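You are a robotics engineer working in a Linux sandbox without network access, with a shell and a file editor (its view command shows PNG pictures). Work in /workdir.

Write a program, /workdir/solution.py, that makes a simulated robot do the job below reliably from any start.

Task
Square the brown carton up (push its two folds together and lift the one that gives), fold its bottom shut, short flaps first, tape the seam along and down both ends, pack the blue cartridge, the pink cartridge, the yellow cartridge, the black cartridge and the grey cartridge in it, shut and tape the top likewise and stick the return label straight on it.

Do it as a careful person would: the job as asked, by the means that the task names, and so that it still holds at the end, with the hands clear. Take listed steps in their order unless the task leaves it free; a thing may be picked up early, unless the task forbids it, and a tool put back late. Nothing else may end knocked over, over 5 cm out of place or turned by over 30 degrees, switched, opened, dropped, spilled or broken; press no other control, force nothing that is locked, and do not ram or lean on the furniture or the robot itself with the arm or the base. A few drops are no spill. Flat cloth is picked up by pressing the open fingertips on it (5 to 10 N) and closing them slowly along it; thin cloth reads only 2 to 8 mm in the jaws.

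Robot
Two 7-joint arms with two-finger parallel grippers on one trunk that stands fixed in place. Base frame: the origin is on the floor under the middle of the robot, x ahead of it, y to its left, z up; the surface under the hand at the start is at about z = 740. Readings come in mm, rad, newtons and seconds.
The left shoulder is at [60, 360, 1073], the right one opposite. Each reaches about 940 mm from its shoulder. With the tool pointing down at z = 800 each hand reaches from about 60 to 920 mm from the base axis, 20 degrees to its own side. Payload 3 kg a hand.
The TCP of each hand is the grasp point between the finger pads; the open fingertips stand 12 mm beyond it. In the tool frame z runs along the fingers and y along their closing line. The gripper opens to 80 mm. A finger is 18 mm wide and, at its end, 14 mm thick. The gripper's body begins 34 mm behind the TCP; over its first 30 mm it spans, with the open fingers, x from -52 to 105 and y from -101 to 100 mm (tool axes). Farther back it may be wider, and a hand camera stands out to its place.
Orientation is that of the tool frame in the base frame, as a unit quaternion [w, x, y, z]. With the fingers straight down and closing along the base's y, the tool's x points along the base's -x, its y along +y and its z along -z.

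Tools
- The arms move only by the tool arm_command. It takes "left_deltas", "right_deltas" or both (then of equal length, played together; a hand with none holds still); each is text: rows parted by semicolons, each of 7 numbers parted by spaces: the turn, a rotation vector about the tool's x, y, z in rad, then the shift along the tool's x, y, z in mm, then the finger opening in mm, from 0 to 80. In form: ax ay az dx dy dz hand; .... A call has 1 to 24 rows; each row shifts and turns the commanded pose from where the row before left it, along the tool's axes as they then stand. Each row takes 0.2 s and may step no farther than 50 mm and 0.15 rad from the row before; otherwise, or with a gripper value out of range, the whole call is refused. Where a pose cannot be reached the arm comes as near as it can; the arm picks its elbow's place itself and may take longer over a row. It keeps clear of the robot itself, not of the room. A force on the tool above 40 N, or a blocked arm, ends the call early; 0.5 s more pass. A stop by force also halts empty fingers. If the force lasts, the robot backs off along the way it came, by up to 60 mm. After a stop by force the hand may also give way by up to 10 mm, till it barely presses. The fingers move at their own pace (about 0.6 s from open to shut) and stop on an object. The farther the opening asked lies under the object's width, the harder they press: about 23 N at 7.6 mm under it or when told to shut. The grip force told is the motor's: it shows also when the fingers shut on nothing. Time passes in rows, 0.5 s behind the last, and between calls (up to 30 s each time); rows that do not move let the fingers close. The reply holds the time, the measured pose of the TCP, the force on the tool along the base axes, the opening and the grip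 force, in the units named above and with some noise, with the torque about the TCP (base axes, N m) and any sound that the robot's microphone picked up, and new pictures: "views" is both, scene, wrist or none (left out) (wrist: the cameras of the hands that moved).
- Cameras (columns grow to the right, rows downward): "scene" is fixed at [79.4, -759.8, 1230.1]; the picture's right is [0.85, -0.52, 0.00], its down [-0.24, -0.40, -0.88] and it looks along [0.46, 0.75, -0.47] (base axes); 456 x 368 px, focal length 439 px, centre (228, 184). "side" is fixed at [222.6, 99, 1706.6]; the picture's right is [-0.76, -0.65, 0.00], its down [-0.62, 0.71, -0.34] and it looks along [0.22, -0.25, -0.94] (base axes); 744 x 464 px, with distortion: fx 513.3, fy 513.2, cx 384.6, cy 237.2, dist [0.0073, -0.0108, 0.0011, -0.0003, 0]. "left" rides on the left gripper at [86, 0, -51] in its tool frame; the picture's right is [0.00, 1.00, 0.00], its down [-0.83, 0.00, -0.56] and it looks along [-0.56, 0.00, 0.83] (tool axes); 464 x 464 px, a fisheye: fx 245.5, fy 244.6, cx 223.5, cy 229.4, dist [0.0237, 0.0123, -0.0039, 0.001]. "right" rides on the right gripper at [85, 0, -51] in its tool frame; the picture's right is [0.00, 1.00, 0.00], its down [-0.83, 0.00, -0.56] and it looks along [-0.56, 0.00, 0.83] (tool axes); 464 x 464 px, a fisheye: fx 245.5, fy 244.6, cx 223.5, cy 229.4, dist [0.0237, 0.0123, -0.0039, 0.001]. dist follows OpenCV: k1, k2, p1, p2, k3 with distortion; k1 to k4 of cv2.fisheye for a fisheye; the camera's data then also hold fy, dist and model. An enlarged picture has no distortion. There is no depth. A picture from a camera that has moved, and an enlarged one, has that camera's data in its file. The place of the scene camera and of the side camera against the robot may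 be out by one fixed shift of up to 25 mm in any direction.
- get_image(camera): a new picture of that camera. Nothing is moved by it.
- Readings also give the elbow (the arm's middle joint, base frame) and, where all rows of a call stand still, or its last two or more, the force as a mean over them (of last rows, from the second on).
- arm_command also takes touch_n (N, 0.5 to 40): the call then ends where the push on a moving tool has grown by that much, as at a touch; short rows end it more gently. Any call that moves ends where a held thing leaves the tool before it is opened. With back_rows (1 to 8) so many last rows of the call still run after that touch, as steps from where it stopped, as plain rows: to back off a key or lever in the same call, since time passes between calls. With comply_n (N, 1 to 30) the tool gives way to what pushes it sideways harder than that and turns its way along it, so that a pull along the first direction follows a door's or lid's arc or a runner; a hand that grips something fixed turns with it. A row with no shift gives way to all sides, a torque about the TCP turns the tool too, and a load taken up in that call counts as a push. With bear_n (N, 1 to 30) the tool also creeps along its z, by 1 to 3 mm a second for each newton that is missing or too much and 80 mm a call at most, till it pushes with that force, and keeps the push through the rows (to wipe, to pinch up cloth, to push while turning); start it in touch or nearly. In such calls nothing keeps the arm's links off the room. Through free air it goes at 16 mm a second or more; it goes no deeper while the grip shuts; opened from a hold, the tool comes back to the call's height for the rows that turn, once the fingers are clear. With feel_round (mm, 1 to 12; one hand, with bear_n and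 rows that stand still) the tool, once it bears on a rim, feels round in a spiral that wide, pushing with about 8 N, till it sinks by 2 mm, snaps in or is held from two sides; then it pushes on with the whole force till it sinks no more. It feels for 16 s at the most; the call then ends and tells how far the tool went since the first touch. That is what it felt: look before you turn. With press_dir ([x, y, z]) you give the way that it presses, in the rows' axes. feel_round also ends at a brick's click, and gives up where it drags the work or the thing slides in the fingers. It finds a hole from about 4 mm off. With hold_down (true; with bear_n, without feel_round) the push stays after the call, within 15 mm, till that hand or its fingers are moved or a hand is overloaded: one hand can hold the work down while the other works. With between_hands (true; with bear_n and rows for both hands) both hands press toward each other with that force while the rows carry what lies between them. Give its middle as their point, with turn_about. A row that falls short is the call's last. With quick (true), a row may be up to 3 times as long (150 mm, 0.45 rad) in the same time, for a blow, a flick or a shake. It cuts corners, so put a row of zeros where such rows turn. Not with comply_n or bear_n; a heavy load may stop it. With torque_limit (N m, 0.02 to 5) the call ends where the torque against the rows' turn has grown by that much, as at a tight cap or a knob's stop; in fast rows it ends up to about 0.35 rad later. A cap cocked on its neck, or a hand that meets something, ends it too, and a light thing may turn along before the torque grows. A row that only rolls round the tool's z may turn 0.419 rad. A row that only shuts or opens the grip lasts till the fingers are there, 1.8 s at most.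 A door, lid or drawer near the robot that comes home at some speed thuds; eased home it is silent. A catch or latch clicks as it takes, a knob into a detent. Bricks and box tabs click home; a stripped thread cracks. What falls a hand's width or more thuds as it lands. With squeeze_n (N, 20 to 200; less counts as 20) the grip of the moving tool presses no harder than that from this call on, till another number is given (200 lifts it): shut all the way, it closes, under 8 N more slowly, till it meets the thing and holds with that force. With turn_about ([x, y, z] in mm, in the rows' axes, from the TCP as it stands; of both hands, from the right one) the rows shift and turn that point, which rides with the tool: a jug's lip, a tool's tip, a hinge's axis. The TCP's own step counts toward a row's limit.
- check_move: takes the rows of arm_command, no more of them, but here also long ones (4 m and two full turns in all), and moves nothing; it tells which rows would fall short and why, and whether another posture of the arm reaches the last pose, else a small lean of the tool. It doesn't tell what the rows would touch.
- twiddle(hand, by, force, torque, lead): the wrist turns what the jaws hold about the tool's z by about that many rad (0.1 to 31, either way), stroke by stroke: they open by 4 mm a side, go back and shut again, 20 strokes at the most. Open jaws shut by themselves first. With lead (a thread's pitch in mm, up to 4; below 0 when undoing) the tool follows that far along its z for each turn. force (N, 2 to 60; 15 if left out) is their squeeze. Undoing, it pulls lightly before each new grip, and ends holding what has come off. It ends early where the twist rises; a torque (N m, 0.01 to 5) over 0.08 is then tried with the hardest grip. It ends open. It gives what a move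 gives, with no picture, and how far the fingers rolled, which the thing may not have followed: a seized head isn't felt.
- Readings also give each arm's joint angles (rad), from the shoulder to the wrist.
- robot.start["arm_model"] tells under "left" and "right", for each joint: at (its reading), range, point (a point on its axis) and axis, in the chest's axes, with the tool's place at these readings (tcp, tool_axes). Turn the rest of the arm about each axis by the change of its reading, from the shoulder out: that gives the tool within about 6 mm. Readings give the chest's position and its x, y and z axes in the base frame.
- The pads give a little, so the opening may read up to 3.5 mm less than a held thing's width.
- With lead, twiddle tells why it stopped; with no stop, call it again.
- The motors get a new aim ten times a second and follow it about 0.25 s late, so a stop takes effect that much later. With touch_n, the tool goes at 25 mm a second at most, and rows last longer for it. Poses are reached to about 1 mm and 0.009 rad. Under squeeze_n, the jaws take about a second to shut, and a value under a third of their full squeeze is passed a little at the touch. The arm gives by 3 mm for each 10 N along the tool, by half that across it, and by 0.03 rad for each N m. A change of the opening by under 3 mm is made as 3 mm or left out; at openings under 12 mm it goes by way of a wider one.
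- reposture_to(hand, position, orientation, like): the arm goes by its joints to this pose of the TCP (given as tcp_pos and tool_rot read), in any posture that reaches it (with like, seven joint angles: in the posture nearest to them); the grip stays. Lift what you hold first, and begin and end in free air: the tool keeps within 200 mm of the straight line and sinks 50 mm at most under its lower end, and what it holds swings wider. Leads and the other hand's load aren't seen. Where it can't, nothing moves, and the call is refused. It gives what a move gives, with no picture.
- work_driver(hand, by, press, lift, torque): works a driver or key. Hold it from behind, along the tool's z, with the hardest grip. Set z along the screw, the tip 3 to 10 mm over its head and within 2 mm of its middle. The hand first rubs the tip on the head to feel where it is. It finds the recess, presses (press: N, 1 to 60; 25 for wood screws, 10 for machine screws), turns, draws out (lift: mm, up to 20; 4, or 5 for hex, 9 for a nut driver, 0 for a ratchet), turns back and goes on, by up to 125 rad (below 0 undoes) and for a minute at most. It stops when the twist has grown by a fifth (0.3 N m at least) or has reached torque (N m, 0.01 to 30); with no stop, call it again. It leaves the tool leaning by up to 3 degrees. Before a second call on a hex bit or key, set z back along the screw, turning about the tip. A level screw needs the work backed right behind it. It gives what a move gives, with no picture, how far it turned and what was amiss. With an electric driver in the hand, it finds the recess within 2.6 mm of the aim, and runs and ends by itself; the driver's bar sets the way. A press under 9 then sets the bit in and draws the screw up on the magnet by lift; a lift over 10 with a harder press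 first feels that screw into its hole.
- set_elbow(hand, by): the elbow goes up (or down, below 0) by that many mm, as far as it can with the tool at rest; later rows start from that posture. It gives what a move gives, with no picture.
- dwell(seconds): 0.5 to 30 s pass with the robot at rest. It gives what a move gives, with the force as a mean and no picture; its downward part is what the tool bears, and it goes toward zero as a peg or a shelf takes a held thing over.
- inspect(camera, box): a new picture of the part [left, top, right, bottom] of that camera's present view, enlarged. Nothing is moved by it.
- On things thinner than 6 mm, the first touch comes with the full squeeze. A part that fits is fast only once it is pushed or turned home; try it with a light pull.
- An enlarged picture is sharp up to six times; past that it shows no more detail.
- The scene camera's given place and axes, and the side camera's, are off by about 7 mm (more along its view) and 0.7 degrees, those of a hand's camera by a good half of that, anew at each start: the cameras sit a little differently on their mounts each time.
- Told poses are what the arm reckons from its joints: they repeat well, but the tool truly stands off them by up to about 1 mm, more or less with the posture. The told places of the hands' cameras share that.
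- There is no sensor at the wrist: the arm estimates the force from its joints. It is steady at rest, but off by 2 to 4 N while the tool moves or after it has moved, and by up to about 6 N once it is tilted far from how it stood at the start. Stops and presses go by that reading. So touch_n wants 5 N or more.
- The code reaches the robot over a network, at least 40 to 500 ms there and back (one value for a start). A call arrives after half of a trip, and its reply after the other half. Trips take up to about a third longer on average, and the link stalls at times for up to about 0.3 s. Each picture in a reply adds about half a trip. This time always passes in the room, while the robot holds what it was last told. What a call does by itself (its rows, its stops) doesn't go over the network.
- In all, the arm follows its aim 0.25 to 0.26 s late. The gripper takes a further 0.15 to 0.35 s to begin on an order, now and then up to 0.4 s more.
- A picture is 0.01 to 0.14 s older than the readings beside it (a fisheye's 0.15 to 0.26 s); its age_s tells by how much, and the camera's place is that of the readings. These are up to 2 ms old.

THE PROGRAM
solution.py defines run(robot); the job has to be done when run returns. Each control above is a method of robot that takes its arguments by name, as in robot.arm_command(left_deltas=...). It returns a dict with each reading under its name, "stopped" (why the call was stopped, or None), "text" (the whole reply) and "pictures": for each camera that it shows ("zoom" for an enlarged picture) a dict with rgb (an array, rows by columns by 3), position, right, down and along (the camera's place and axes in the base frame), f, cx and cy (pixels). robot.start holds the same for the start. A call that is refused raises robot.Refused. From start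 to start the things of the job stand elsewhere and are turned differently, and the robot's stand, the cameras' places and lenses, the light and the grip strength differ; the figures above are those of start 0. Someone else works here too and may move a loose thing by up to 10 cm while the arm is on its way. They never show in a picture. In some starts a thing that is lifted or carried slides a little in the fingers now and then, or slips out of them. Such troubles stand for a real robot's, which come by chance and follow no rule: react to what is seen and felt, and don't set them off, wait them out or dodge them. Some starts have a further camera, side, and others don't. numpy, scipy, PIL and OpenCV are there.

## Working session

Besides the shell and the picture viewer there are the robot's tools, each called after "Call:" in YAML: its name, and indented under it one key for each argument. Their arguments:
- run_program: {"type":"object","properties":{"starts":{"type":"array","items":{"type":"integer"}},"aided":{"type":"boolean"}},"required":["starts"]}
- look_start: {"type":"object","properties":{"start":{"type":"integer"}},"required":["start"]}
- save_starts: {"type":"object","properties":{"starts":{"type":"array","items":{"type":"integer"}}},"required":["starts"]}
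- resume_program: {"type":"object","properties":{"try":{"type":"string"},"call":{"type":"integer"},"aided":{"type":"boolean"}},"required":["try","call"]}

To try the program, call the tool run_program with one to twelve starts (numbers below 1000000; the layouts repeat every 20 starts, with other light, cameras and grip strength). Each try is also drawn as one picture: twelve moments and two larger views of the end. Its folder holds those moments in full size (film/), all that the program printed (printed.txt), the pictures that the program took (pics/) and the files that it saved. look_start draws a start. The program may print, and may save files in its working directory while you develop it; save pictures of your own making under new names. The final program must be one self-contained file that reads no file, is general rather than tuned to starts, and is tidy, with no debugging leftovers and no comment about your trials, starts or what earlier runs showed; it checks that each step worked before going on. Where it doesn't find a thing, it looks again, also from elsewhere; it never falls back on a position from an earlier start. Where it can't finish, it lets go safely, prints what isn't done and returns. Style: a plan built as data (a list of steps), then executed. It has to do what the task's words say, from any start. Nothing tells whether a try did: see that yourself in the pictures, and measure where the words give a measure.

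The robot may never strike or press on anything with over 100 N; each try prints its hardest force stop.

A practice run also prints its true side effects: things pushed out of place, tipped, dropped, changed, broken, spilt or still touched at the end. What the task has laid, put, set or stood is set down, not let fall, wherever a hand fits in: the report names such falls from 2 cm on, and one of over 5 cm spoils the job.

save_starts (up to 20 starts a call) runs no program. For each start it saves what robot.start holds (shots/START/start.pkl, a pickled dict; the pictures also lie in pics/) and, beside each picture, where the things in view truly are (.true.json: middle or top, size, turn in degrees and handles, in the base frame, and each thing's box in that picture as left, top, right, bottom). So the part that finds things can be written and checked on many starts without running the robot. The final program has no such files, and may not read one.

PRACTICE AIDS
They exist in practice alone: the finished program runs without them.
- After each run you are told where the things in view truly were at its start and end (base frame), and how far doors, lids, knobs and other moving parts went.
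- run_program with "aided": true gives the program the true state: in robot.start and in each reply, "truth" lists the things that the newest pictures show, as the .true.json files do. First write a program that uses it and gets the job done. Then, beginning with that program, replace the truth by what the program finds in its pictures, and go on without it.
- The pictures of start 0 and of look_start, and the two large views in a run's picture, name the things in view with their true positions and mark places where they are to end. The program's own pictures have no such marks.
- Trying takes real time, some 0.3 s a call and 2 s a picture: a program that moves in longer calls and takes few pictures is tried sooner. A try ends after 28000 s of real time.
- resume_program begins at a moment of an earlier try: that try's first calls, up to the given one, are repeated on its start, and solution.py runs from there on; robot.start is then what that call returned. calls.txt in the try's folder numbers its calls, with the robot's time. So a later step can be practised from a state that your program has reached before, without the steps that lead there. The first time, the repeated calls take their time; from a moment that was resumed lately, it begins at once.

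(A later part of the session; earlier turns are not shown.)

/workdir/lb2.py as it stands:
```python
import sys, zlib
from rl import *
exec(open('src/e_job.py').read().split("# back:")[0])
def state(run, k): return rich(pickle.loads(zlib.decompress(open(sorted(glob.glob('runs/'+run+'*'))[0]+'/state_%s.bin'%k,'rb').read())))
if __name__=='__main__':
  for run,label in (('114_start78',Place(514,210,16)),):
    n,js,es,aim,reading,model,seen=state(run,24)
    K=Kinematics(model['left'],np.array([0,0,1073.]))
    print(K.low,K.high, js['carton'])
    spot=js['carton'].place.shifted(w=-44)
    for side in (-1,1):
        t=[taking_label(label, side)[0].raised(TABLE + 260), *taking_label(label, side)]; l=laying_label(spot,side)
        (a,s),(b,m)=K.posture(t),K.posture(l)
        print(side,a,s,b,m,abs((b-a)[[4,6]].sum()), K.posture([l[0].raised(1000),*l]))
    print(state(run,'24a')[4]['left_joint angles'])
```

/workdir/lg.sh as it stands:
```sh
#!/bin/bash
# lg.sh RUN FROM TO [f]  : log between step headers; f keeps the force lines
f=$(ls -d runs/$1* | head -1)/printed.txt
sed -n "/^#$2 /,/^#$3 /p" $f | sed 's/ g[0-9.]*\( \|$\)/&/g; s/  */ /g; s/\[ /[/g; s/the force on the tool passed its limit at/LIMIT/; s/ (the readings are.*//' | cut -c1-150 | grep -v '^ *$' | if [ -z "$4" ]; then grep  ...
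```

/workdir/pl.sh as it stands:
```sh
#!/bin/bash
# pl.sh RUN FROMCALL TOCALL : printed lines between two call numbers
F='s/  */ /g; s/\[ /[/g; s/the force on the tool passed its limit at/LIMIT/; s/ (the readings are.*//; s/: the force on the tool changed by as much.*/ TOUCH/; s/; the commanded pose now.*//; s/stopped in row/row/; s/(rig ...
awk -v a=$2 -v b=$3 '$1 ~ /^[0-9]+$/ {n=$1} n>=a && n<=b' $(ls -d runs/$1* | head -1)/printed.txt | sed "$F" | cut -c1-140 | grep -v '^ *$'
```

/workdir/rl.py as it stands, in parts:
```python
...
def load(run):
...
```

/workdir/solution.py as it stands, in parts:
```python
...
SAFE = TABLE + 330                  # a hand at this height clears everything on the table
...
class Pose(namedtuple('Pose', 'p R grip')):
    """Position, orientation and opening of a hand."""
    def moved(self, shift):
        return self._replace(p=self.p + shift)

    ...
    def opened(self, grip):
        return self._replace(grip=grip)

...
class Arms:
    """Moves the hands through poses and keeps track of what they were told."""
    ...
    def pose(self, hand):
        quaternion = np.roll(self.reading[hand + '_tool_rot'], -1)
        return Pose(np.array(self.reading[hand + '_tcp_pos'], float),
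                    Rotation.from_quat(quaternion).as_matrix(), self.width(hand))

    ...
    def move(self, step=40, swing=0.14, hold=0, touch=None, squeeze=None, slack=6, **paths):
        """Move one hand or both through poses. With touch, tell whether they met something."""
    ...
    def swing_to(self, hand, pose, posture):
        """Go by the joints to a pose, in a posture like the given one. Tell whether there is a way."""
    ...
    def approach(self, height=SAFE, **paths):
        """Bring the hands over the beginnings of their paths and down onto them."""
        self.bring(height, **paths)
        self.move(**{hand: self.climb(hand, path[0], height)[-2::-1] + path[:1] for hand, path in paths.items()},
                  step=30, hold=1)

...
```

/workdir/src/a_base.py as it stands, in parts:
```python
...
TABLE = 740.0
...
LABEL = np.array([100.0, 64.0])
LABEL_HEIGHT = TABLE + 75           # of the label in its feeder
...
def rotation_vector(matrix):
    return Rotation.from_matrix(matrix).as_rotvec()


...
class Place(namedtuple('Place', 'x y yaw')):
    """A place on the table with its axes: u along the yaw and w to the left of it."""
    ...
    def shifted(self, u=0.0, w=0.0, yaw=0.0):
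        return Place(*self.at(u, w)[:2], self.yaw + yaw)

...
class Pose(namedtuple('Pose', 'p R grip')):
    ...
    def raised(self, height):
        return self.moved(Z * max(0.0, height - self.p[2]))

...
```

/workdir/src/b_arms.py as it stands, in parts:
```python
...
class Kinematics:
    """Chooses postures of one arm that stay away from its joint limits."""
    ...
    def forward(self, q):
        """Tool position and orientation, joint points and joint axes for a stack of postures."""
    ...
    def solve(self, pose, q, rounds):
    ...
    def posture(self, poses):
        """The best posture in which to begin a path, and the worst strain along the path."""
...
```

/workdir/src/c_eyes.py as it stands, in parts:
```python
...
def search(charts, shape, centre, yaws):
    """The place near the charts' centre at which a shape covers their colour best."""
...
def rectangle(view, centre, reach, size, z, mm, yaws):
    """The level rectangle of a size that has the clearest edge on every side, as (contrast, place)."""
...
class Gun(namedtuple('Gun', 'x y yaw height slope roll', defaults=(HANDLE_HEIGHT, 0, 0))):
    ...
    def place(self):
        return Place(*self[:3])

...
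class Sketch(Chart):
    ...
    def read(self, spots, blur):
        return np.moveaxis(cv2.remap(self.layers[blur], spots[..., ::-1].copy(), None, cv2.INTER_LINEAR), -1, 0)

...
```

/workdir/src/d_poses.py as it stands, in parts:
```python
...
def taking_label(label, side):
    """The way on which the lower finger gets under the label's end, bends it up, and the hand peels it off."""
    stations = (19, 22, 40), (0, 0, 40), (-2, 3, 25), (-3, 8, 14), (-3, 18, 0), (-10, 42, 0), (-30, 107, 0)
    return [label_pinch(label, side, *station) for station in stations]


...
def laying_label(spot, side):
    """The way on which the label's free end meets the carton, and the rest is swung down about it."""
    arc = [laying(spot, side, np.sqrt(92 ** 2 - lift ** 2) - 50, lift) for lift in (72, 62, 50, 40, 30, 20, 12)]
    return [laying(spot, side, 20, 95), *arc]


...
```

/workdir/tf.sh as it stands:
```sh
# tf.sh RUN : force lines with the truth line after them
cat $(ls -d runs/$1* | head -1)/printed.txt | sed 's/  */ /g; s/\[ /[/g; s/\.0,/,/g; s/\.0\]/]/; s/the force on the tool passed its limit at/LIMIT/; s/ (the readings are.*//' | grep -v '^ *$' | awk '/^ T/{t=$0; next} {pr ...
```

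View /workdir/runs/114_start73/film.png

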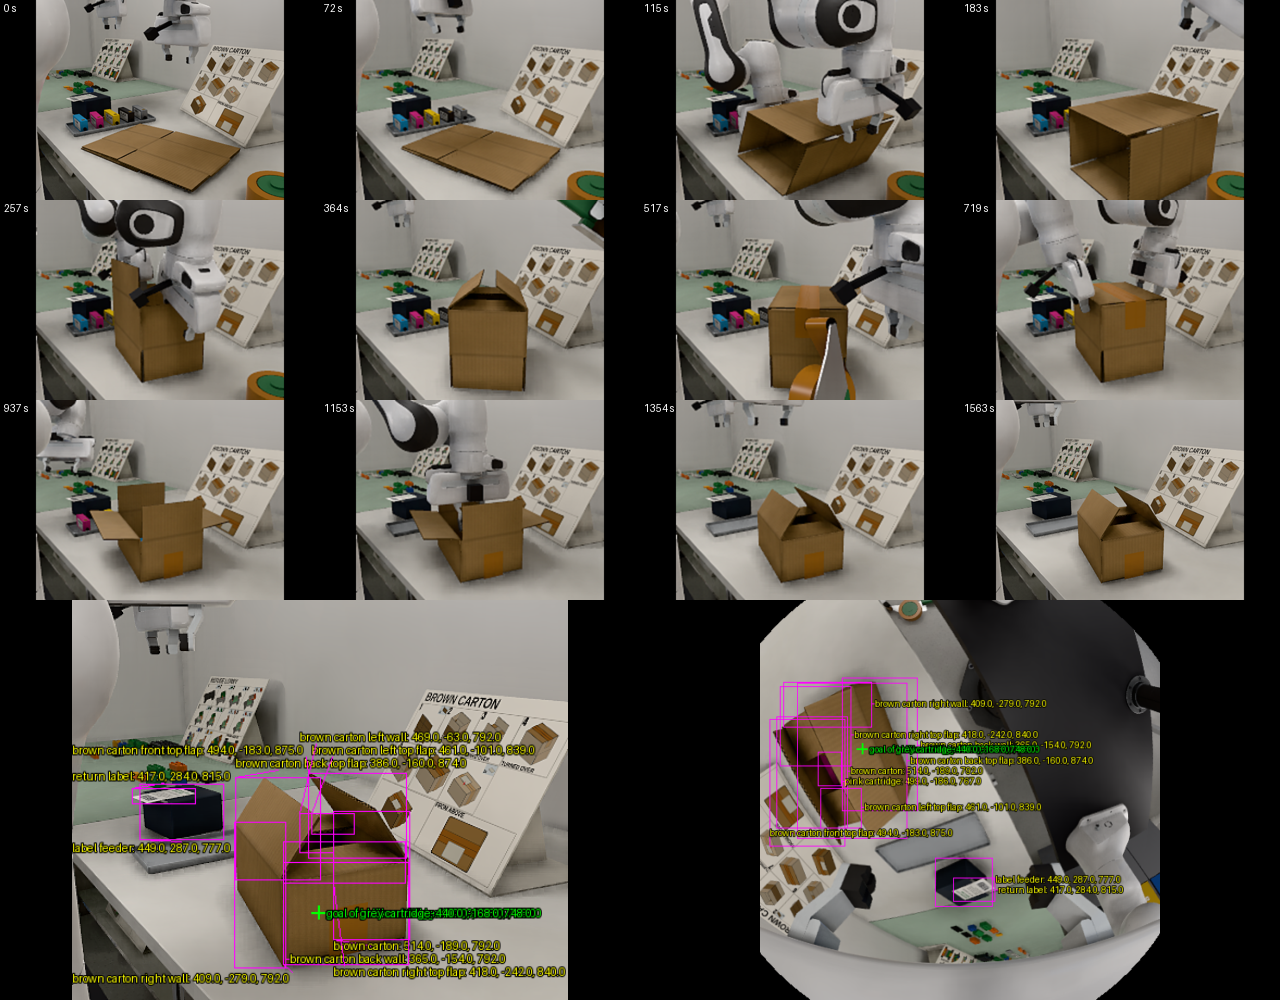

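```bash
cd /workdir; for d in runs/09[4-9]_start* runs/10[0-5]_start* runs/108_start* runs/114_start*; do awk -v d=$d '/^#[0-9]/{s=$1" "$2" "$4} /held thing left/ && /stopped in row/ && !/^Could/ && !/^END/ && / r \[/ {if (s ~ /gun|tape/) print d, s, substr($0,1,70)} /gun has slipped|gun has turned/ && /^Could/ {print d, s, "SLID"}' $d/printed.txt; done | sed 's/  */ /g' | cut -c6-120; ls -d runs/09[4-9]_start* runs/10[0-5]_start* runs/108_start* runs/114_start* | wc -l
```

```text
094_start34 SLID
095_start34 #8 tape t349 SLID
095_start34 #8 tape t426 SLID
095_start34 #8 tape t523 SLID
095_start34 #8 tape t590 SLID
095_start37 #9 return_gun t477 216 r [ 495 -578 886] F[-2 0 2] g0.0/25 stopped in row 8 (right
096_start34 #9 return_gun t978 435 r [ 511 -597 1187] F[ 0 0 -1] g0.0/15 stopped in row 7 (right
097_start34 #7 take_gun t307 159 r [ 514 -597 1013] F[-2 -1 -2] g0.0/15 stopped in row 16 (righ
097_start41 #9 return_gun t513 224 r [ 418 -688 965] F[2 1 1] g0.0/23 stopped in row 24 (right h
097_start41 #20 take_gun t1236 558 r [ 418 -691 900] F[1 1 0] g0.0/31 stopped in row 8 (right ha
103_start34 #7 take_gun t308 159 r [ 518 -599 914] F[1 0 0] g0.0/15 stopped in row 9 (right ha
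103_start44 #9 return_gun t534 250 r [ 497 -571 1148] F[-1 -2 0] g0.0/23 stopped in row 16 (righ
103_start55 #8 tape t342 168 r [ 435 -590 1247] F[-3 3 1] g0.0/31 stopped in row 4 (right
108_start68 #20 take_gun t1106 479 r [ 411 -645 800] F[0 1 1] g0.0/23 stopped in row 5 (right ha
108_start68 #20 take_gun t1161 514 r [ 408 -647 868] F[0 2 1] g0.0/22 stopped in row 5 (right ha
108_start68 #22 return_gun t1462 620 r [ 413 -636 1028] F[-1 1 2] g0.0/24 stopped in row 15 (righ
114_start73 #9 return_gun t491 202 r [ 405 -485 918] F[0 0 0] g0.0/17 stopped in row 2 (right ha
114_start76 #20 take_gun t1006 470 r [ 587 -592 1176] F[-2 -1 -3] g0.0/24 stopped in row 7 (right
114_start76 #20 take_gun t1069 497 r [ 648 -611 870] F[0 0 0] g0.0/23 stopped in row 9 (right ha
114_start76 #20 take_gun t1131 580 r [ 650 -612 800] F[-1 0 -1] g0.0/24 stopped in row 5 (right
114_start81 #20 take_gun t1026 487 r [ 418 -684 976] F[ 0 0 -1] g0.0/34 stopped in row 13 (righ
78
```

```bash
cd /workdir; for s in 72 73 74 81 85; do echo "=== $s"; grep -B7 -A1 '^FAILED' runs/114_start$s/printed.txt | sed 's/  */ /g; s/\[ /[/g' | grep -v FALLEN | awk '/^--/{if(keep)printf "%s",buf; buf="";keep=0;next}{buf=buf substr($0,1,150) "\n"} /Could not (pack|fold)/{keep=1} END{if(keep)printf "%s",buf}'; done
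```

```text
=== 72
 333 contents pink 18 blu(4 -57) pin(1 32)
#15 pack @333 t800
 341 yellow [501. 11. 763.] tilt 0 err [-0. 0.7 -1.4]
 363 carton 0.72 (438 -294 -112) s92 L-81 -83 S1 2 err 0.6 0.5 -0.5 | wall 88 -84 -83 0 0
 363 contents yellow 22 blu(4 -57) pin(-1 57) yel(2 33)
#16 pack @363 t867
 371 black [557. 12. 762.] tilt 0 err [-0.4 0.4 -2. ]
FAILED 375 [('pack', 1909), ('take_cartridge', 1849)]
Could not pack the black cartridge: the fingers met something on their way down
=== 73
 353 blue [354. 145. 765.] tilt 0 err [1.2 1.7 0.8]
 356 l [352 110 827] F[0 -4 1] g41.5 
 366 l [403 -175 817] F[0 -4 -1] g23.5/22 
 374 carton 0.69 (438 -169 -106) s92 L-83 -85 S0 3 err -0.2 0.4 -0.5 | wall 88 -84 -82 0 -0
 374 contents blue 16 blu(10 -31)
#14 pack @374 t869
 382 pink [410. 140. 764.] tilt 0 err [1. 2.2 -0.1]
FAILED 386 [('pack', 1909), ('take_cartridge', 1849)]
Could not pack the pink cartridge: the fingers met something on their way down
=== 74
 273 carton 0.70 (477 -261 -109) s92 L-89 -79 S1 3 err 1.4 0.7 -0.0 | wall 88 -78 -90 0 -0
#13 pack @273 t638
 281 blue [462. 35. 763.] tilt 0 err [-0. 1.3 -0.7]
 302 carton 0.69 (476 -261 -109) s93 L-90 -79 S1 3 err 1.4 0.2 -0.1 | wall 88 -78 -90 0 -0
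 302 contents blue 16 blu(2 -31)
#14 pack @302 t700
 310 pink [518. 36. 763.] tilt 0 err [-0. 1. -0.9]
FAILED 315 [('pack', 1909), ('take_cartridge', 1852)]
Could not pack the pink cartridge: the cartridge is not between the fingers
=== 81
 332 contents pink 19 blu(-7 -57) pin(0 32)
#15 pack @332 t737
 340 yellow [478. -22. 763.] tilt 0 err [0.5 1.6 -1.3]
 362 carton 0.69 (435 -327 -115) s93 L-77 -82 S-1 1 err 0.9 -0.3 -0.6 | wall 88 -85 -81 0 0
 362 contents yellow 20 blu(-6 -57) pin(-0 57) yel(3 33)
#16 pack @362 t799
 370 black [535. -24. 763.] tilt 0 err [-0.5 1.8 -0.7]
FAILED 374 [('pack', 1909), ('take_cartridge', 1849)]
Could not pack the black cartridge: the fingers met something on their way down
=== 85
#19 fold_long @433 t938
 refused 434 reposture_to right [605. -445. 1070.] it found no way there; nothing moved
 refused 434 reposture_to right [605. -445. 1070.] it found no way there; nothing moved
 refused 434 reposture_to right [605. -525. 1070.] it found no way there; nothing moved
 refused 434 reposture_to right [605. -525. 1070.] it found no way there; nothing moved
 438 l [327 -312 886] F[-2 1 0] g79.8 r [552 -420 883] F[2 -4 3] g80.0 
 439 l [360 -327 838] F[2 -2 8] g80.0 r [519 -403 833] F[-3 -2 13] g80.0 
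FAILED 439 [('fold_long', 1562), ('move', 310)]
Could not fold the long top flaps: the left hand fell short of its pose
```

```bash
cd /workdir; for a in "72 375" "73 386" "74 315" "81 374"; do set -- $a; ./pl.sh 114_start$1 $2 $(($2+16)) | grep -E 'blue \[|pink \[|yellow \[|black \[|grey \[|FAILED|contents' | head -4; echo; done; ./pl.sh 114_start85 425 452; sed -n '/^43[3-9] /p' runs/114_start85/calls.txt
```

```text
 382 contents black -0 blu(4 -57) pin(-1 57) yel(2 33)
 390 black [528. 17. 763.] tilt 0 err [0.6 0.1 -0.5]
 390 contents black -0 blu(4 -57) pin(-1 57) yel(2 33)

 393 contents pink 0 blu(10 -31)
 401 pink [362. 139. 763.] tilt 0 err [0.5 2. -0.8]

 323 contents pink 0 blu(2 -31)
 331 pink [459. 34. 763.] tilt 0 err [0.1 0.6 -0.6]

 381 contents black -0 blu(-7 -57) pin(-0 57) yel(3 33)
 389 black [508. -17. 763.] tilt 7 err [2.6 0.7 -1. ]
 389 contents black -0 blu(-7 -57) pin(-0 57) yel(3 33)

 425 l [495 -251 807] F[-3 -3 3] g80.0 r [384 -486 806] F[0 2 4] g80.0 
 433 carton 0.69 (441 -366 -116) s91 L-80 -83 S88 88 err 0.1 -0.2 0.3 | wall 89 -86 -81 87 91
#19 fold_long @433 t938
 refused 434 reposture_to right [605. -445. 1070.] it found no way there; nothing moved
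 refused 434 reposture_to right [605. -445. 1070.] it found no way there; nothing moved
 refused 434 reposture_to right [605. -525. 1070.] it found no way there; nothing moved
 refused 434 reposture_to right [605. -525. 1070.] it found no way there; nothing moved
 438 l [327 -312 886] F[-2 1 0] g79.8 r [552 -420 883] F[2 -4 3] g80.0 
 439 l [360 -327 838] F[2 -2 8] g80.0 r [519 -403 833] F[-3 -2 13] g80.0 
FAILED 439 [('fold_long', 1562), ('move', 310)]
Could not fold the long top flaps: the left hand fell short of its pose
#18 fold_short @442 t966
 447 carton 0.74 (443 -367 -116) s91 L16 19 S88 94 err -0.3 -0.3 0.1 | wall 89 19 14 87 90
 451 l [501 -248 806] F[-2 -2 3] g80.0 r [386 -485 805] F[1 2 4] g80.0 
433 938.5 s get_image
434 941.4 s reposture_to
435 944.3 s reposture_to
436 946.3 s arm_command
437 949.0 s arm_command
438 954.2 s arm_command
439 958.7 s arm_command
```

```bash
cd /workdir; grep -n "def rectangle" -A22 src/c_eyes.py; cat > lb3.py <<'E'
from rl import *
def score(views, spot, z=LABEL_HEIGHT):
    for reach, mm, swings in ((120, 2, np.arange(-45, 46, 3)), (6, 0.5, np.arange(-3, 3.1, 0.5))):
        contrast, spot = max(rectangle(view, spot, reach, LABEL, z, mm, spot.yaw + swings) for view in views)
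    return contrast, spot
for d in sorted(glob.glob('runs/114_*')+glob.glob('runs/108_*')):
    L=load(d[5:]); out=[]
    for name,V,args,r,t in L:
        if name=='match_label':
            c,s=score(V,*args); T=t.get('return label'); ok=T and np.hypot(s.x-T['centre'][0],s.y-T['centre'][1])<8
            out.append('%s%s%.2f'%('F' if len(args)==1 else 'C','+' if ok else '-',c))
    print(d[5:],' '.join(out))
E
time python3 lb3.py
```

```text
260:def rectangle(view, centre, reach, size, z, mm, yaws):
261-    """The level rectangle of a size that has the clearest edge on every side, as (contrast, place)."""
262-    length, width = np.int32(np.round(np.divide(size, 2 * mm)))
263-    step, found = max(1, round(2 / mm)), []
264-    for yaw in yaws:
265-        points = grid(centre._replace(yaw=yaw), z, reach + size[0] / 2 + 5, mm)
266-        rgb, clear = view.sample(points)
267-        image, cues = np.log(rgb + 0.05), []
268-        for axis, half, other in ((0, length, width), (1, width, length)):
269-            jump = (np.roll(image, step, axis) - np.roll(image, -step, axis)) * clear[..., None]
270-            along = 2 * int(other * 0.85) + 1
271-            edge = np.linalg.norm(cv2.blur(jump, (along, step | 1) if axis == 0 else (step | 1, along)), axis=-1)
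272-            cues += [np.roll(edge, half, axis), np.roll(edge, -half, axis)]
273-        score = len(cues) / sum(1 / (cue + 0.01) for cue in cues)
274-        score *= np.linalg.norm(points - centre.at(z=z), axis=-1) <= reach
275-        found.append((score.max(), Place(*points.reshape(-1, 3)[score.argmax(), :2], yaw)))
276-    return max(found)
277-
278-
279-def table_edge(view, near):
280-    """The place on the table's front edge that is level with a place on it."""
281-    best = None
282-    for yaw in range(-12, 13):
108_start60 C-0.20 F+1.63 C+1.54 C+1.36
108_start61 
108_start62 C-0.25 F+2.03 C+1.14 C+1.14
108_start63 C-0.15 F+1.56 C+1.48 C+1.46
108_start64 C-0.20 F+1.20 C+1.47 C+1.50
108_start65 C-0.33 F+2.18 C+1.57 C+1.59
108_start66 C-0.34 F+1.97 C+1.52 C+1.51
108_start67 C-0.31 F+1.65 C+1.51 C+1.50
108_start68 C-0.15 F+1.93 C+1.46 C+1.46
108_start69 
108_start70 C-0.16 F+1.82 C+1.52 C+1.50
108_start71 C-0.33 F+1.80 C+1.55 C+1.54
114_start64 C-0.22 F+1.32 C+1.34 C+1.33
114_start69 C-0.25 F+1.65 C+1.43 C+1.42
114_start72 C-0.15 F+1.75 C+1.41 C+1.42
114_start73 
114_start74 C-0.35 F+1.87 C+1.59 C+1.58
114_start75 C-0.14 F+1.67 C-0.16 F-0.69 F-0.50 F-0.33 F-0.35 F-0.21 F-0.26 C-0.16 F-0.69 F-0.69 F-0.64 F-0.75 C-0.14 F-0.27 F-0.29 F-0.28 F-0.21 F-0.31
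114_start76 C-0.20 F+1.46 C+1.59 C+1.59
114_start77 C-0.32 F+1.71 C+1.34 C+1.34
114_start78 C-0.24 F+1.97 C-0.26 F-0.71 F-0.44 F-0.32 F-0.31 F-0.30 F-0.40 C-0.26 F-0.89 F-0.72 F-0.78 C-0.25 F-0.34 F-0.28 F-0.27 F-0.28 F-0.28
114_start79 C-0.21 F+1.96 C+1.68 C+1.67
114_start81 C-0.15 F+1.36 C+1.21 C+1.21
114_start85 C-0.33 F+1.69 C+1.58 C+1.58
real	2m8.393s
user	1m56.311s
sys	0m3.515s
```

```bash
cd /workdir; cat > lb4.py <<'E'
from lb2 import *
import re
for d in sorted(glob.glob('runs/114_*')+glob.glob('runs/108_*')+glob.glob('runs/103_*')):
    txt=open(d+'/printed.txt').read()
    if '#24 ' not in txt: continue
    t=txt[txt.index('#24 '):]; t=t[:t.index('#25')] if '#25' in t else t[:t.index('FAILED')]
    m=re.search(r'label \((\S+) (\S+) (\S+)\)',t); label=Place(*map(float,m.groups()))
    n,js,es,aim,reading,model,seen=state(d[5:],24)
    K=Kinematics(model['left'],np.array([0,0,1073.])); spot=js['carton'].place.shifted(w=-44); res=[]
    for side in (-1,1):
        tk=[taking_label(label, side)[0].raised(TABLE + 260), *taking_label(label, side)]; l=laying_label(spot,side)
        (a,s),(b,m)=K.posture(tk),K.posture(l); cost=s+m+abs((b-a)[[4,6]].sum())
        q0=K.solve(tk[-1].raised(1000),a[None],16)[0][0]; q1=K.posture([l[0].raised(1000),*l])[0]
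        p,R,_,_=K.forward(np.linspace(q0,q1,21)); up=R[:,2,:]
        tilt=np.degrees(np.arccos(np.clip(up@up[0],-1,1))); ang=np.degrees([np.linalg.norm(rotation_vector(r@R[0].T)) for r in R])
        res.append((cost,side,tilt.max(),ang.max(),np.degrees(np.arccos(-R[:,2,2])).max(),q1-q0))
    print(d[5:],'REFUSED' if 'refused' in t else '',' side %d tilt %.0f ang %.0f lean %.0f'%min(res)[1:5],min(res)[5],'cost %.1f %.1f'%(min(res)[0],max(res)[0]))
E
python3 lb4.py
```

```text
103_start17 REFUSED  side 1 tilt 15 ang 108 lean 45 [-0.29  0.69  0.97 -0.77  1.56  0.27 -2.64] cost 1.7 6.4
103_start34   side 1 tilt 15 ang 126 lean 45 [-0.11  0.54  0.7  -0.58  1.56  0.09 -2.98] cost 1.9 5.1
103_start45   side 1 tilt 15 ang 104 lean 45 [-0.36  0.94  0.93 -1.11  1.57  0.27 -2.68] cost 1.9 6.3
103_start47   side 1 tilt 15 ang 112 lean 45 [-0.03  0.63  0.7  -0.76  1.47  0.3  -2.62] cost 1.6 6.2
103_start50   side -1 tilt 21 ang 101 lean 51 [ 0.13  0.65  0.09 -0.72 -1.32  1.17  0.21] cost 2.5 21.3
103_start51 REFUSED  side 1 tilt 17 ang 107 lean 45 [-0.52  0.94  1.17 -0.97  1.7   0.15 -2.77] cost 2.0 6.5
103_start52 REFUSED  side 1 tilt 17 ang 122 lean 45 [-0.45  0.86  1.08 -0.85  1.75 -0.01 -3.04] cost 2.2 5.7
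103_start56   side -1 tilt 15 ang 97 lean 45 [ 0.96  0.58 -0.43 -0.92  1.29  0.68 -2.06] cost 1.4 1.7
103_start58   side 1 tilt 16 ang 125 lean 45 [-0.49  0.74  1.19 -0.64  1.59 -0.02 -2.95] cost 2.1 5.5
103_start59   side -1 tilt 20 ang 103 lean 50 [ 0.18  0.52  0.1  -0.54 -1.25  1.13  0.14] cost 2.5 18.1
108_start60   side -1 tilt 15 ang 83 lean 45 [ 1.26  0.68 -0.69 -0.73  0.09  0.33 -0.81] cost 1.5 8.8
108_start62 REFUSED  side 1 tilt 16 ang 119 lean 45 [-0.38  0.77  1.01 -0.79  1.77  0.08 -3.  ] cost 2.1 5.7
108_start63   side 1 tilt 15 ang 111 lean 45 [ 0.1   0.52  0.49 -0.68  1.32  0.36 -2.51] cost 1.5 8.8
108_start64 REFUSED  side 1 tilt 15 ang 100 lean 45 [-0.66  0.73  1.45 -0.68  1.45  0.26 -2.35] cost 1.7 7.2
108_start65   side 1 tilt 15 ang 105 lean 45 [-0.37  0.94  0.93 -1.1   1.57  0.24 -2.7 ] cost 1.8 6.1
108_start66   side -1 tilt 15 ang 86 lean 45 [ 0.8   0.62 -0.24 -0.9   0.55  0.61 -1.18] cost 1.7 2.1
108_start67   side 1 tilt 15 ang 112 lean 45 [-0.1   0.65  0.78 -0.75  1.39  0.28 -2.58] cost 1.6 6.2
108_start68 REFUSED  side 1 tilt 20 ang 108 lean 45 [-0.74  1.1   1.27 -1.01  1.91 -0.08 -2.99] cost 2.3 6.3
108_start70   side -1 tilt 22 ang 101 lean 52 [ 0.13  0.66  0.09 -0.73 -1.32  1.18  0.21] cost 2.5 21.3
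108_start71 REFUSED  side 1 tilt 16 ang 106 lean 45 [-0.45  0.92  1.08 -0.98  1.78  0.16 -2.81] cost 2.0 6.5
114_start64 REFUSED  side 1 tilt 15 ang 100 lean 45 [-0.64  0.73  1.44 -0.69  1.45  0.27 -2.35] cost 1.7 7.2
114_start69 REFUSED  side 1 tilt 17 ang 119 lean 45 [-0.55  0.79  1.18 -0.74  1.71  0.01 -2.99] cost 2.1 5.7
114_start72 REFUSED  side 1 tilt 17 ang 121 lean 45 [-0.47  0.87  1.1  -0.86  1.74  0.01 -3.02] cost 2.2 5.7
114_start74   side 1 tilt 15 ang 126 lean 45 [-0.14  0.56  0.74 -0.58  1.53  0.08 -2.96] cost 1.8 5.1
114_start75   side 1 tilt 19 ang 120 lean 45 [-0.61  0.98  1.02 -0.98  1.79 -0.12 -3.19] cost 2.4 5.5
114_start76   side -1 tilt 15 ang 97 lean 45 [ 1.09  0.59 -0.56 -0.94  1.34  0.67 -2.11] cost 1.4 1.7
114_start77 REFUSED  side 1 tilt 15 ang 108 lean 45 [-0.33  0.7   1.01 -0.76  1.55  0.25 -2.64] cost 1.7 6.4
114_start78 REFUSED  side 1 tilt 16 ang 125 lean 45 [-0.42  0.71  1.11 -0.66  1.65  0.01 -2.99] cost 2.1 5.5
114_start79   side -1 tilt 20 ang 102 lean 50 [ 0.17  0.51  0.1  -0.53 -1.25  1.13  0.15] cost 2.5 17.0
114_start81 REFUSED  side 1 tilt 17 ang 125 lean 45 [-0.29  0.83  0.8  -0.92  1.67  0.02 -3.1 ] cost 2.1 5.3
114_start85   side 1 tilt 15 ang 104 lean 45 [-0.37  0.94  0.94 -1.1   1.56  0.25 -2.67] cost 1.8 6.3
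```

```bash
cd /workdir; for r in 103_start17 103_start51 103_start52 108_start62 108_start64 108_start68 108_start71 114_start64 114_start69 114_start72 114_start77 114_start81; do echo "$r $(./lg.sh $r 24 25 | grep refused | awk '{print $2,$4,$5,$6,$7}' | uniq | tr '\n' '|')"; done; cat off.py | cut -c1-200
```

```text
103_start17 597 left [450. -226. 1000.]|
103_start51 567 left [406. -278. 1000.]|
103_start52 569 left [403. -251. 1000.]|
108_start62 558 left [403. -240. 1000.]|
108_start64 632 left [448. -186. 1000.]|
108_start68 691 left [405. -263. 1000.]|691 left [405. -183. 1000.]|
108_start71 570 left [405. -278. 1000.]|
114_start64 551 left [448. -190. 1000.]|
114_start69 555 left [404. -226. 1000.]|555 left [404. -146. 1000.]|555 left [404. -66. 1000.]|
114_start72 610 left [404. -251. 1000.]|
114_start77 567 left [447. -225. 1000.]|
114_start81 636 left [405. -282. 1000.]|
import sys,pickle,numpy as np
src=''.join(open('/workdir/src/%s.py'%n).read() for n in('a_base','b_arms','d_poses'))
exec(src)
from lib0 import ARM
np.set_printoptions(precision=2,suppress=True,linewidth=200)
K={h:Kinematics(ARM[h],np.array([0,0,1073.])) for h in HANDS}
def spheres(h,q,cap=False):
    p,R,pts,ax=K[h].forward(np.array([q],float)); p,R,pts,ax=p[0],R[0],pts[0],ax[0]
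    fore=pts[4]-ax[4]*np.sign(ax[4]@(pts[4]-pts[3]))*384
    chain=[(pts[0]-Z*300,75),(pts[0],75),(pts[2],68),(pts[3],72),(fore,68),((fore+pts[4])/2,62),(pts[4],62),(pts[6],52),(p-100*R[:,2],45)]
    out=[]
    for (a,r),(b,r2) in zip(chain,chain[1:]):
        for t in np.linspace(0,1,max(2,int(np.linalg.norm(b-a)/40))): out.append([*(a+(b-a)*t),r+(r2-r)*t])
    if cap:
        for x,y in((22,0),(-22,0),(0,22),(0,-22)): out.append([*(p+R@[x,y,-270]),26])
        out.append([*(p+R@[0,0,-248]),45])
    for y in(-75,-37,0,37,75): out.append([*(p+R@[0,y,-65]),28])
    out.append([*(p+R@[85,0,-62]),20])
    return np.array(out)
def gap(ql,qr):
    a,b=spheres('left',ql),spheres('right',qr)
    d=np.linalg.norm(a[:,None,:3]-b[None,:,:3],axis=2)-a[:,None,3]-b[None,:,3]
    return d.min()
def own(h,q):
    a=spheres(h,q); c=a[:9]; w=a[-12:]
    return (np.linalg.norm(c[:,None,:3]-w[None,:,:3],axis=2)-c[:,None,3]-w[None,:,3]).min()
def track(h,path):
    q,c=K[h].posture(path); qs=[]; q=q[None]
    for p in path: q,_=K[h].solve(p,q,16); qs.append(q[0])
    return qs,c
def pair(paths):
    t={h:track(h,paths[h]) for h in paths}; n=max(len(t[h][0]) for h in t)
    g=min(gap(t['left'][0][min(i,len(t['left'][0])-1)],t['right'][0][min(i,len(t['right'][0])-1)]) for i in range(n)) if len(t)>1 else 999
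    return [round(float(t[h][1]),1) for h in t],int(g),int(min(own(h,q) for h in t for q in t[h][0]))
if __name__=='__main__':
    print(gap([1.253, 0.972, -0.017, 0.963, -0.602, 1.557, -0.995],[0.204, 0.778, -0.086, 1.182, 1.344, 2.178, 1.515]))
    from sv import survey
    for s in range(20):
        th=survey(s)[2]; g=th.get('green tape gun'); t=th.get('cartridge tray'); lf=th.get('carton leaflet')
        cs=[th[c+' cartridge'] for c in('blue','pink','yellow','black','grey')]
        yl=min(c['centre'][1] for c in cs)-58
        if g:
            P=Place(*g['centre'][:2],g['yaw']).shifted(-84.7,-17); yr=max(P.at(120,25)[1]+52,P.at(-61,10)[1],P.at(223,-32)[1]+12)
        else: yr=np.nan
        print(s,'tray',int(yl),'gun',round(yr),'mid',round((yl+yr)/2),'gap',round(yl-yr)) if g else print(s,'tray',yl)
```

```bash
cd /workdir; sed -n '/^55[0-7] /p' runs/114_start78/calls.txt; cp -r src old/src_ctx18a; cat > xl1.py <<'E'
from lb2 import state
import numpy as np
n,js,es,aim,reading,model,seen=state('114_start78',24)
src=''.join(open('/workdir/src/%s.py'%n).read() for n in('a_base','b_arms','d_poses'))
src+='\nMODEL=%r\n'%model+'''
np.set_printoptions(precision=2,suppress=True,linewidth=200)
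def run(robot):
    robot.start['arm_model']=MODEL; robot.start.setdefault('chest position',[0,0,1073.])
    arms=Arms(robot); K=arms.kinematics['left']; arms.aim['left']=home=arms.aim['left'].opened(0); q0=np.array(arms.reading['left_joint angles'])
    print('q0',q0,home.p)
    spot=Place(435.6,-259.4,-108.85).shifted(w=-44); way=laying_label(spot,1)
    def attempt(name,goal,like):
        qs=np.linspace(q0,like,21); p=K.forward(qs)[0]; d=p[-1]-p[0]; t=np.clip((p-p[0])@d/(d@d),0,1)
        dev=np.linalg.norm(p-p[0]-t[:,None]*d,axis=1).max(); sink=min(p[0,2],p[-1,2])-p[:,2].min()
        ok=arms.swing_to('left',goal,like)
        print(name,'like',like,'dev %.0f sink %.0f'%(dev,sink),'OK %s'%np.array(arms.reading['left_joint angles']) if ok else 'no')
        if ok:
            back=arms.swing_to('left',home,q0); print('   back',back,np.array(arms.reading['left_joint angles']))
            if not back: raise Trouble
    try:
        for z in (1000,1070):
            for aside in (0,160,240):
                g=way[0].raised(z).moved(Y*aside); attempt('z%d a%d'%(z,aside),g,K.posture([g,*way])[0])
        g=way[0].raised(1000); q=K.posture([g,*way])[0]
        for d in (-0.6,-0.3,0.3,0.6):
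            attempt('q3 %+.1f'%d,g,K.solve(g,(q+np.array([-d,0,d,0,0,0,0]))[None],4)[0][0])
        for share in (0.5,0.75,0.9):
            h=q0+(q-q0)*share; p,R=(x[0] for x in K.forward(h[None])[:2]); attempt('share %.2f'%share,Pose(p,R,0),h)
    except Trouble as e: print('stop',e)
'''
open('solution.py','w').write(src)
E
python3 xl1.py
```

```text
550 1321.5 s arm_command
551 1323.5 s arm_command
552 1328.5 s arm_command
553 1330.2 s arm_command
554 1337.5 s arm_command
555 1340.1 s arm_command
556 1341.8 s arm_command
557 1343.0 s arm_command
```

Call:
resume_program:
  try: "114_start78"
  call: 553

```text
start 78: the program ran to its end; ended at 1398 s after 19 calls; force stops 0; side effects: return label is still touched; picture: runs/115_start78/film.png
truly, at the start (base frame, mm): brown carton middle [514.0, -165.0, 742.0], turned -112.0 degrees; blue cartridge middle [570.0, 42.0, 764.0], turned 90.0 degrees; brown carton inside top [473.0, -149.0, 818.0], turned -112.0 degrees; pink cartridge middle [514.0, 44.0, 764.0], turned 85.0 degrees; yellow cartridge middle [458.0, 46.0, 764.0], turned 89.0 degrees; black cartridge middle [402.0, 48.0, 764.0], turned 91.0 degrees; grey cartridge middle [346.0, 51.0, 764.0], turned 86.0 degrees; return label middle [513.0, 210.0, 815.0], turned -74.0 degrees; label feeder middle [545.0, 219.0, 777.0], turned -74.0 degrees; brown carton front top flap middle [597.0, -197.0, 742.0], turned to 0.0 degrees (shut 90.0, open 0.0); brown carton left top flap middle [606.0, -163.0, 748.0], turned to 0.0 degrees (shut 90.0, open 0.0); brown carton left wall middle [527.0, -132.0, 748.0], turned to 2.0 degrees (shut 90.0, open 0.0); brown carton back top flap middle [542.0, -337.0, 751.0], turned to 0.0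 degrees (shut 90.0, open 0.0); brown carton back wall middle [459.0, -304.0, 751.0], turned to 178.0 degrees (shut 90.0, open 0.0); brown carton left bottom flap middle [448.0, -101.0, 748.0], turned to 0.0 degrees (shut 90.0, open 0.0); brown carton front bottom flap middle [432.0, -132.0, 742.0], turned to 0.0 degrees (shut 90.0, open 0.0)
truly, at the end (base frame, mm): brown carton middle [508.0, -282.0, 792.0], turned -109.0 degrees; blue cartridge middle [379.0, -239.0, 767.0], turned 73.0 degrees; brown carton inside top [436.0, -257.0, 748.0], turned -109.0 degrees; pink cartridge middle [494.0, -273.0, 767.0], turned 73.0 degrees; yellow cartridge middle [471.0, -264.0, 767.0], turned 73.0 degrees; black cartridge middle [448.0, -257.0, 767.0], turned 73.0 degrees; grey cartridge middle [424.0, -248.0, 766.0], turned 74.0 degrees; return label middle [520.0, 214.0, 955.0], turned -74.0 degrees; label feeder middle [545.0, 219.0, 777.0], turned -74.0 degrees; cartridge tray middle [458.0, 46.0, 747.0], turned 88.0 degrees; green tape gun middle [498.0, -513.0, 769.0], turned -7.0 degrees; brown carton right top flap middle [410.0, -329.0, 839.0], turned to 90.7 degrees (shut 90.0, open 0.0); brown carton right wall middle [399.0, -366.0, 792.0], turned to 88.0 degrees (shut 90.0, open 0.0); brown carton left wall middle [470.0, -154.0, 792.0], turned to 88.0 degrees (shut 90.0, open 0.0); brown carton left top flap middle [459.0, -190.0, 839.0], turned to 90.0 degrees (shut 90.0, open 0.0)
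truly, parts that move: brown carton front top flap turns from 90 (shut) to 0 (open) degrees: 0 at the start, -149.9 to 90.3 on the way, 90.2 at the end; brown carton left top flap turns from 90 (shut) to 0 (open) degrees: 0 at the start, 0 to 148.6 on the way, 90 at the end; brown carton left wall turns from 90 (shut) to 0 (open) degrees: 2 at the start, 2 to 134.8 on the way, 88 at the end; brown carton back top flap turns from 90 (shut) to 0 (open) degrees: 0 at the start, -132.2 to 90.3 on the way, 90.3 at the end; brown carton back wall turns from 90 (shut) to 0 (open) degrees: 178 at the start, 45.2 to 178 on the way, 92 at the end; brown carton left bottom flap turns from 90 (shut) to 0 (open) degrees: 0 at the start, 0 to 144.6 on the way, 89.7 at the end; brown carton front bottom flap turns from 90 (shut) to 0 (open) degrees: 0 at the start, 0 to 90.4 on the way, 90 at the end; brown carton right bottom flap turns from 90 (shut) to 0 (open) degrees: -0 at the start, -0 to 156.6 on the way, 89.7 at the end
q0 [ 0.54 -0.26 -0.2   2.66 -0.9   0.44 -0.19] [ 499.1  206.1 1000.4]
z1000 a0 like [ 0.13  0.47  0.91  2.01  0.67  0.45 -3.13] dev 56 sink 43 no
z1000 a160 like [ 0.7   0.01  0.03  2.35  1.14  0.79 -3.58] dev 19 sink 18 no
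z1000 a240 like [ 1.09 -0.14 -0.49  2.5   1.03  0.83 -3.63] dev 25 sink 23 OK [ 1.07 -0.14 -0.47  2.5   1.03  0.84 -3.63]
   back True [ 0.5  -0.26 -0.17  2.67 -0.9   0.43 -0.2 ]
z1070 a0 like [ 0.65  0.23  0.31  1.94  0.93  0.71 -3.18] dev 50 sink 0 OK [ 0.59  0.24  0.38  1.94  0.91  0.71 -3.17]
   back True [ 0.51 -0.26 -0.17  2.67 -0.89  0.43 -0.19]
z1070 a160 like [ 0.94 -0.11 -0.21  2.32  0.99  0.86 -3.4 ] dev 18 sink 0 OK [ 0.96 -0.11 -0.23  2.32  1.    0.85 -3.4 ]
   back True [ 0.49 -0.26 -0.16  2.67 -0.89  0.43 -0.2 ]
z1070 a240 like [ 1.48 -0.4  -0.86  2.49  0.66  0.78 -3.29] dev 10 sink 0 OK [ 1.48 -0.4  -0.85  2.49  0.67  0.78 -3.29]
   back True [ 0.51 -0.26 -0.18  2.67 -0.89  0.43 -0.19]
q3 -0.6 like [ 0.51  0.35  0.48  1.98  0.96  0.58 -3.29] dev 47 sink 12 no
q3 -0.3 like [ 0.3   0.4   0.72  1.99  0.83  0.51 -3.22] dev 49 sink 25 no
q3 +0.3 like [ 0.04  0.53  1.01  2.02  0.53  0.42 -3.04] dev 65 sink 57 no
q3 +0.6 like [ 0.03  0.54  1.03  2.02  0.51  0.41 -3.02] dev 67 sink 60 no
share 0.50 like [ 0.34  0.1   0.35  2.34 -0.12  0.45 -1.66] dev 15 sink 0 OK [ 0.35  0.1   0.34  2.33 -0.11  0.45 -1.67]
   back True [ 0.51 -0.26 -0.17  2.66 -0.88  0.43 -0.21]
share 0.75 like [ 0.23  0.29  0.63  2.17  0.28  0.45 -2.39] dev 30 sink 2 OK [ 0.19  0.3   0.68  2.17  0.25  0.45 -2.37]
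   back True [ 0.52 -0.26 -0.18  2.67 -0.88  0.43 -0.2 ]
share 0.90 like [ 0.17  0.4   0.8   2.07  0.51  0.45 -2.83] dev 43 sink 20 no
```

```bash
cd /workdir; cat > lb5.py <<'E'
from lb2 import *
import re
for d in sorted(glob.glob('runs/114_*')+glob.glob('runs/108_*')+glob.glob('runs/103_*')):
    txt=open(d+'/printed.txt').read()
    if '#24 ' not in txt: continue
    t=txt[txt.index('#24 '):]; t=t[:t.index('#25')] if '#25' in t else t[:t.index('FAILED')]
    m=re.search(r'label \((\S+) (\S+) (\S+)\)',t); label=Place(*map(float,m.groups()))
    n,js,es,aim,reading,model,seen=state(d[5:],24)
    K=Kinematics(model['left'],np.array([0,0,1073.])); spot=js['carton'].place.shifted(w=-44); res=[]
    for side in (-1,1):
        tk=[taking_label(label, side)[0].raised(TABLE + 260), *taking_label(label, side)]; l=laying_label(spot,side)
        (a,s),(b,m)=K.posture(tk),K.posture(l); cost=s+m+abs((b-a)[[4,6]].sum()); res.append((cost,side,l))
    _,side,l=min(res); out=''
    if side<0: continue
    for z in (1000,1070):
        q=K.posture([l[0].raised(z),*l])[0][None]; q1=q[0].copy(); lo=9
        for P in [l[0].raised(h) for h in np.linspace(z,940,6)]+l:
            q=K.solve(P,q,4)[0]; lo=min(lo,q[0,6])
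        out+=' | z%d %s q7min %.2f'%(z,q1[[0,2,4,6]],lo)
    try: end=np.array(state(d[5:],25)[4]['left_joint angles'])[[0,2,4,6]]
    except Exception: end=''
    print(d[5:],out,'end',end)
E
python3 lb5.py
```

```text
103_start17  | z1000 [ 0.31  0.67  0.73 -3.16] q7min -3.40 | z1070 [ 0.58  0.34  0.85 -3.13] q7min -3.55 end [-0.53  1.31  0.46 -3.1 ]
103_start34  | z1000 [ 0.33  0.64  0.76 -3.18] q7min -3.43 | z1070 [ 0.57  0.35  0.85 -3.14] q7min -3.56 end [-0.16  0.86  0.82 -3.32]
103_start45  | z1000 [ 0.59  0.53  0.62 -3.05] q7min -3.27 | z1070 [ 0.81  0.25  0.77 -3.04] q7min -3.39 end [ 0.21  0.69  0.68 -3.19]
103_start47  | z1000 [ 0.44  0.57  0.72 -3.14] q7min -3.38 | z1070 [ 0.69  0.25  0.84 -3.12] q7min -3.51 end [ 0.09  0.66  0.81 -3.29]
103_start51  | z1000 [ 0.43  0.66  0.65 -3.1 ] q7min -3.32 | z1070 [ 0.73  0.29  0.83 -3.1 ] q7min -3.50 end [-0.28  1.17  0.49 -3.1 ]
103_start52  | z1000 [ 0.38  0.68  0.75 -3.15] q7min -3.40 | z1070 [ 0.69  0.31  0.87 -3.13] q7min -3.57 end [-0.5   1.35  0.47 -3.08]
103_start58  | z1000 [ 0.12  0.92  0.67 -3.13] q7min -3.34 | z1070 [ 0.66  0.3   0.94 -3.18] q7min -3.63 end [-0.54  1.28  0.87 -3.35]
108_start62  | z1000 [ 0.39  0.65  0.8  -3.2 ] q7min -3.46 | z1070 [ 0.65  0.34  0.88 -3.15] q7min -3.59 end [-0.56  1.4   0.44 -3.08]
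108_start63  | z1000 [ 0.36  0.5   0.67 -3.13] q7min -3.34 | z1070 [ 0.53  0.28  0.76 -3.09] q7min -3.43 end [ 0.04  0.58  0.72 -3.26]
108_start64  | z1000 [ 0.03  0.93  0.65 -3.13] q7min -3.33 | z1070 [ 0.55  0.32  0.93 -3.19] q7min -3.63 end [-0.    0.63  0.97 -3.42]
108_start65  | z1000 [ 0.59  0.54  0.61 -3.04] q7min -3.25 | z1070 [ 0.81  0.25  0.77 -3.04] q7min -3.39 end [ 0.45  0.4   0.83 -3.26]
108_start67  | z1000 [ 0.36  0.65  0.65 -3.1 ] q7min -3.32 | z1070 [ 0.69  0.25  0.84 -3.12] q7min -3.51 end [ 0.03  0.72  0.78 -3.29]
108_start68  | z1000 [ 0.43  0.63  0.73 -3.14] q7min -3.39 | z1070 [ 0.7   0.3   0.85 -3.12] q7min -3.53 end [ 0.37  0.41  0.93 -3.35]
108_start71  | z1000 [ 0.51  0.56  0.73 -3.14] q7min -3.38 | z1070 [ 0.74  0.28  0.84 -3.1 ] q7min -3.50 end [-0.29  1.17  0.51 -3.11]
114_start64  | z1000 [ 0.05  0.91  0.65 -3.13] q7min -3.34 | z1070 [ 0.55  0.33  0.92 -3.19] q7min -3.63 end [-0.07  0.7   0.94 -3.4 ]
114_start69  | z1000 [ 0.23  0.81  0.73 -3.16] q7min -3.40 | z1070 [ 0.64  0.33  0.91 -3.17] q7min -3.63 end [ 0.33  0.39  0.98 -3.4 ]
114_start72  | z1000 [ 0.36  0.69  0.72 -3.15] q7min -3.39 | z1070 [ 0.67  0.33  0.87 -3.13] q7min -3.56 end [-0.49  1.34  0.45 -3.08]
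114_start74  | z1000 [ 0.3   0.68  0.73 -3.16] q7min -3.40 | z1070 [ 0.58  0.34  0.86 -3.14] q7min -3.55 end [-0.07  0.77  0.85 -3.33]
114_start75  | z1000 [ 0.49  0.57  0.75 -3.15] q7min -3.40 | z1070 [ 0.72  0.29  0.84 -3.11] q7min -3.52 end 
114_start77  | z1000 [ 0.28  0.7   0.71 -3.15] q7min -3.38 | z1070 [ 0.58  0.34  0.85 -3.14] q7min -3.55 end [-0.54  1.32  0.44 -3.09]
114_start78  | z1000 [ 0.19  0.84  0.73 -3.17] q7min -3.40 | z1070 [ 0.65  0.31  0.93 -3.18] q7min -3.63 end 
114_start81  | z1000 [ 0.54  0.53  0.75 -3.14] q7min -3.39 | z1070 [ 0.82  0.18  0.87 -3.11] q7min -3.52 end [-0.25  1.14  0.51 -3.1 ]
114_start85  | z1000 [ 0.59  0.54  0.61 -3.04] q7min -3.25 | z1070 [ 0.81  0.25  0.77 -3.03] q7min -3.39 end [ 0.21  0.69  0.7  -3.2 ]
```

```bash
cd /workdir; cat > xl2.py <<'E'
from lb2 import state
import numpy as np
n,js,es,aim,reading,model,seen=state('114_start78',24)
src=''.join(open('/workdir/src/%s.py'%n).read() for n in('a_base','b_arms','d_poses'))
src+='\nMODEL=%r\n'%model+'''
np.set_printoptions(precision=2,suppress=True,linewidth=200)
def run(robot):
    robot.start['arm_model']=MODEL; robot.start.setdefault('chest position',[0,0,1073.])
    arms=Arms(robot); K=arms.kinematics['left']; arms.aim['left']=home=arms.aim['left'].opened(0); q0=np.array(arms.reading['left_joint angles'])
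    Q=lambda s:print(s,np.array(arms.reading['left_joint angles']),arms.pose('left').p,arms.reading['left_elbow'])
    spot=Place(435.6,-259.4,-108.85).shifted(w=-44); way=laying_label(spot,1)
    try:
        arms.approach(TABLE+260,left=[way[0].raised(SAFE),*way]); Q('high')
        arms.move(left=way[0],step=30); Q('first')
        arms.move(left=way[1:],step=5); Q('last')
        arms.move(left=way[::-1]+[way[0].raised(SAFE)],step=20); Q('up')
        print(arms.swing_to('left',home,q0)); Q('home')
        arms.move(left=way[0].raised(1000),slack=20); Q('rows')
        arms.move(left=way[0],step=30,slack=99); Q('rows first')
        rows=arms.rows({'left':way[1:]},40,0.14)['left']
        print(robot.check_move(left_deltas=';'.join(' '.join('%.5f' % v for v in row) for row in rows))['text'][:600])
    except Trouble as e: print('stop',e); Q('')
'''
open('solution.py','w').write(src)
E
python3 xl2.py
```

```text
(no output)
```

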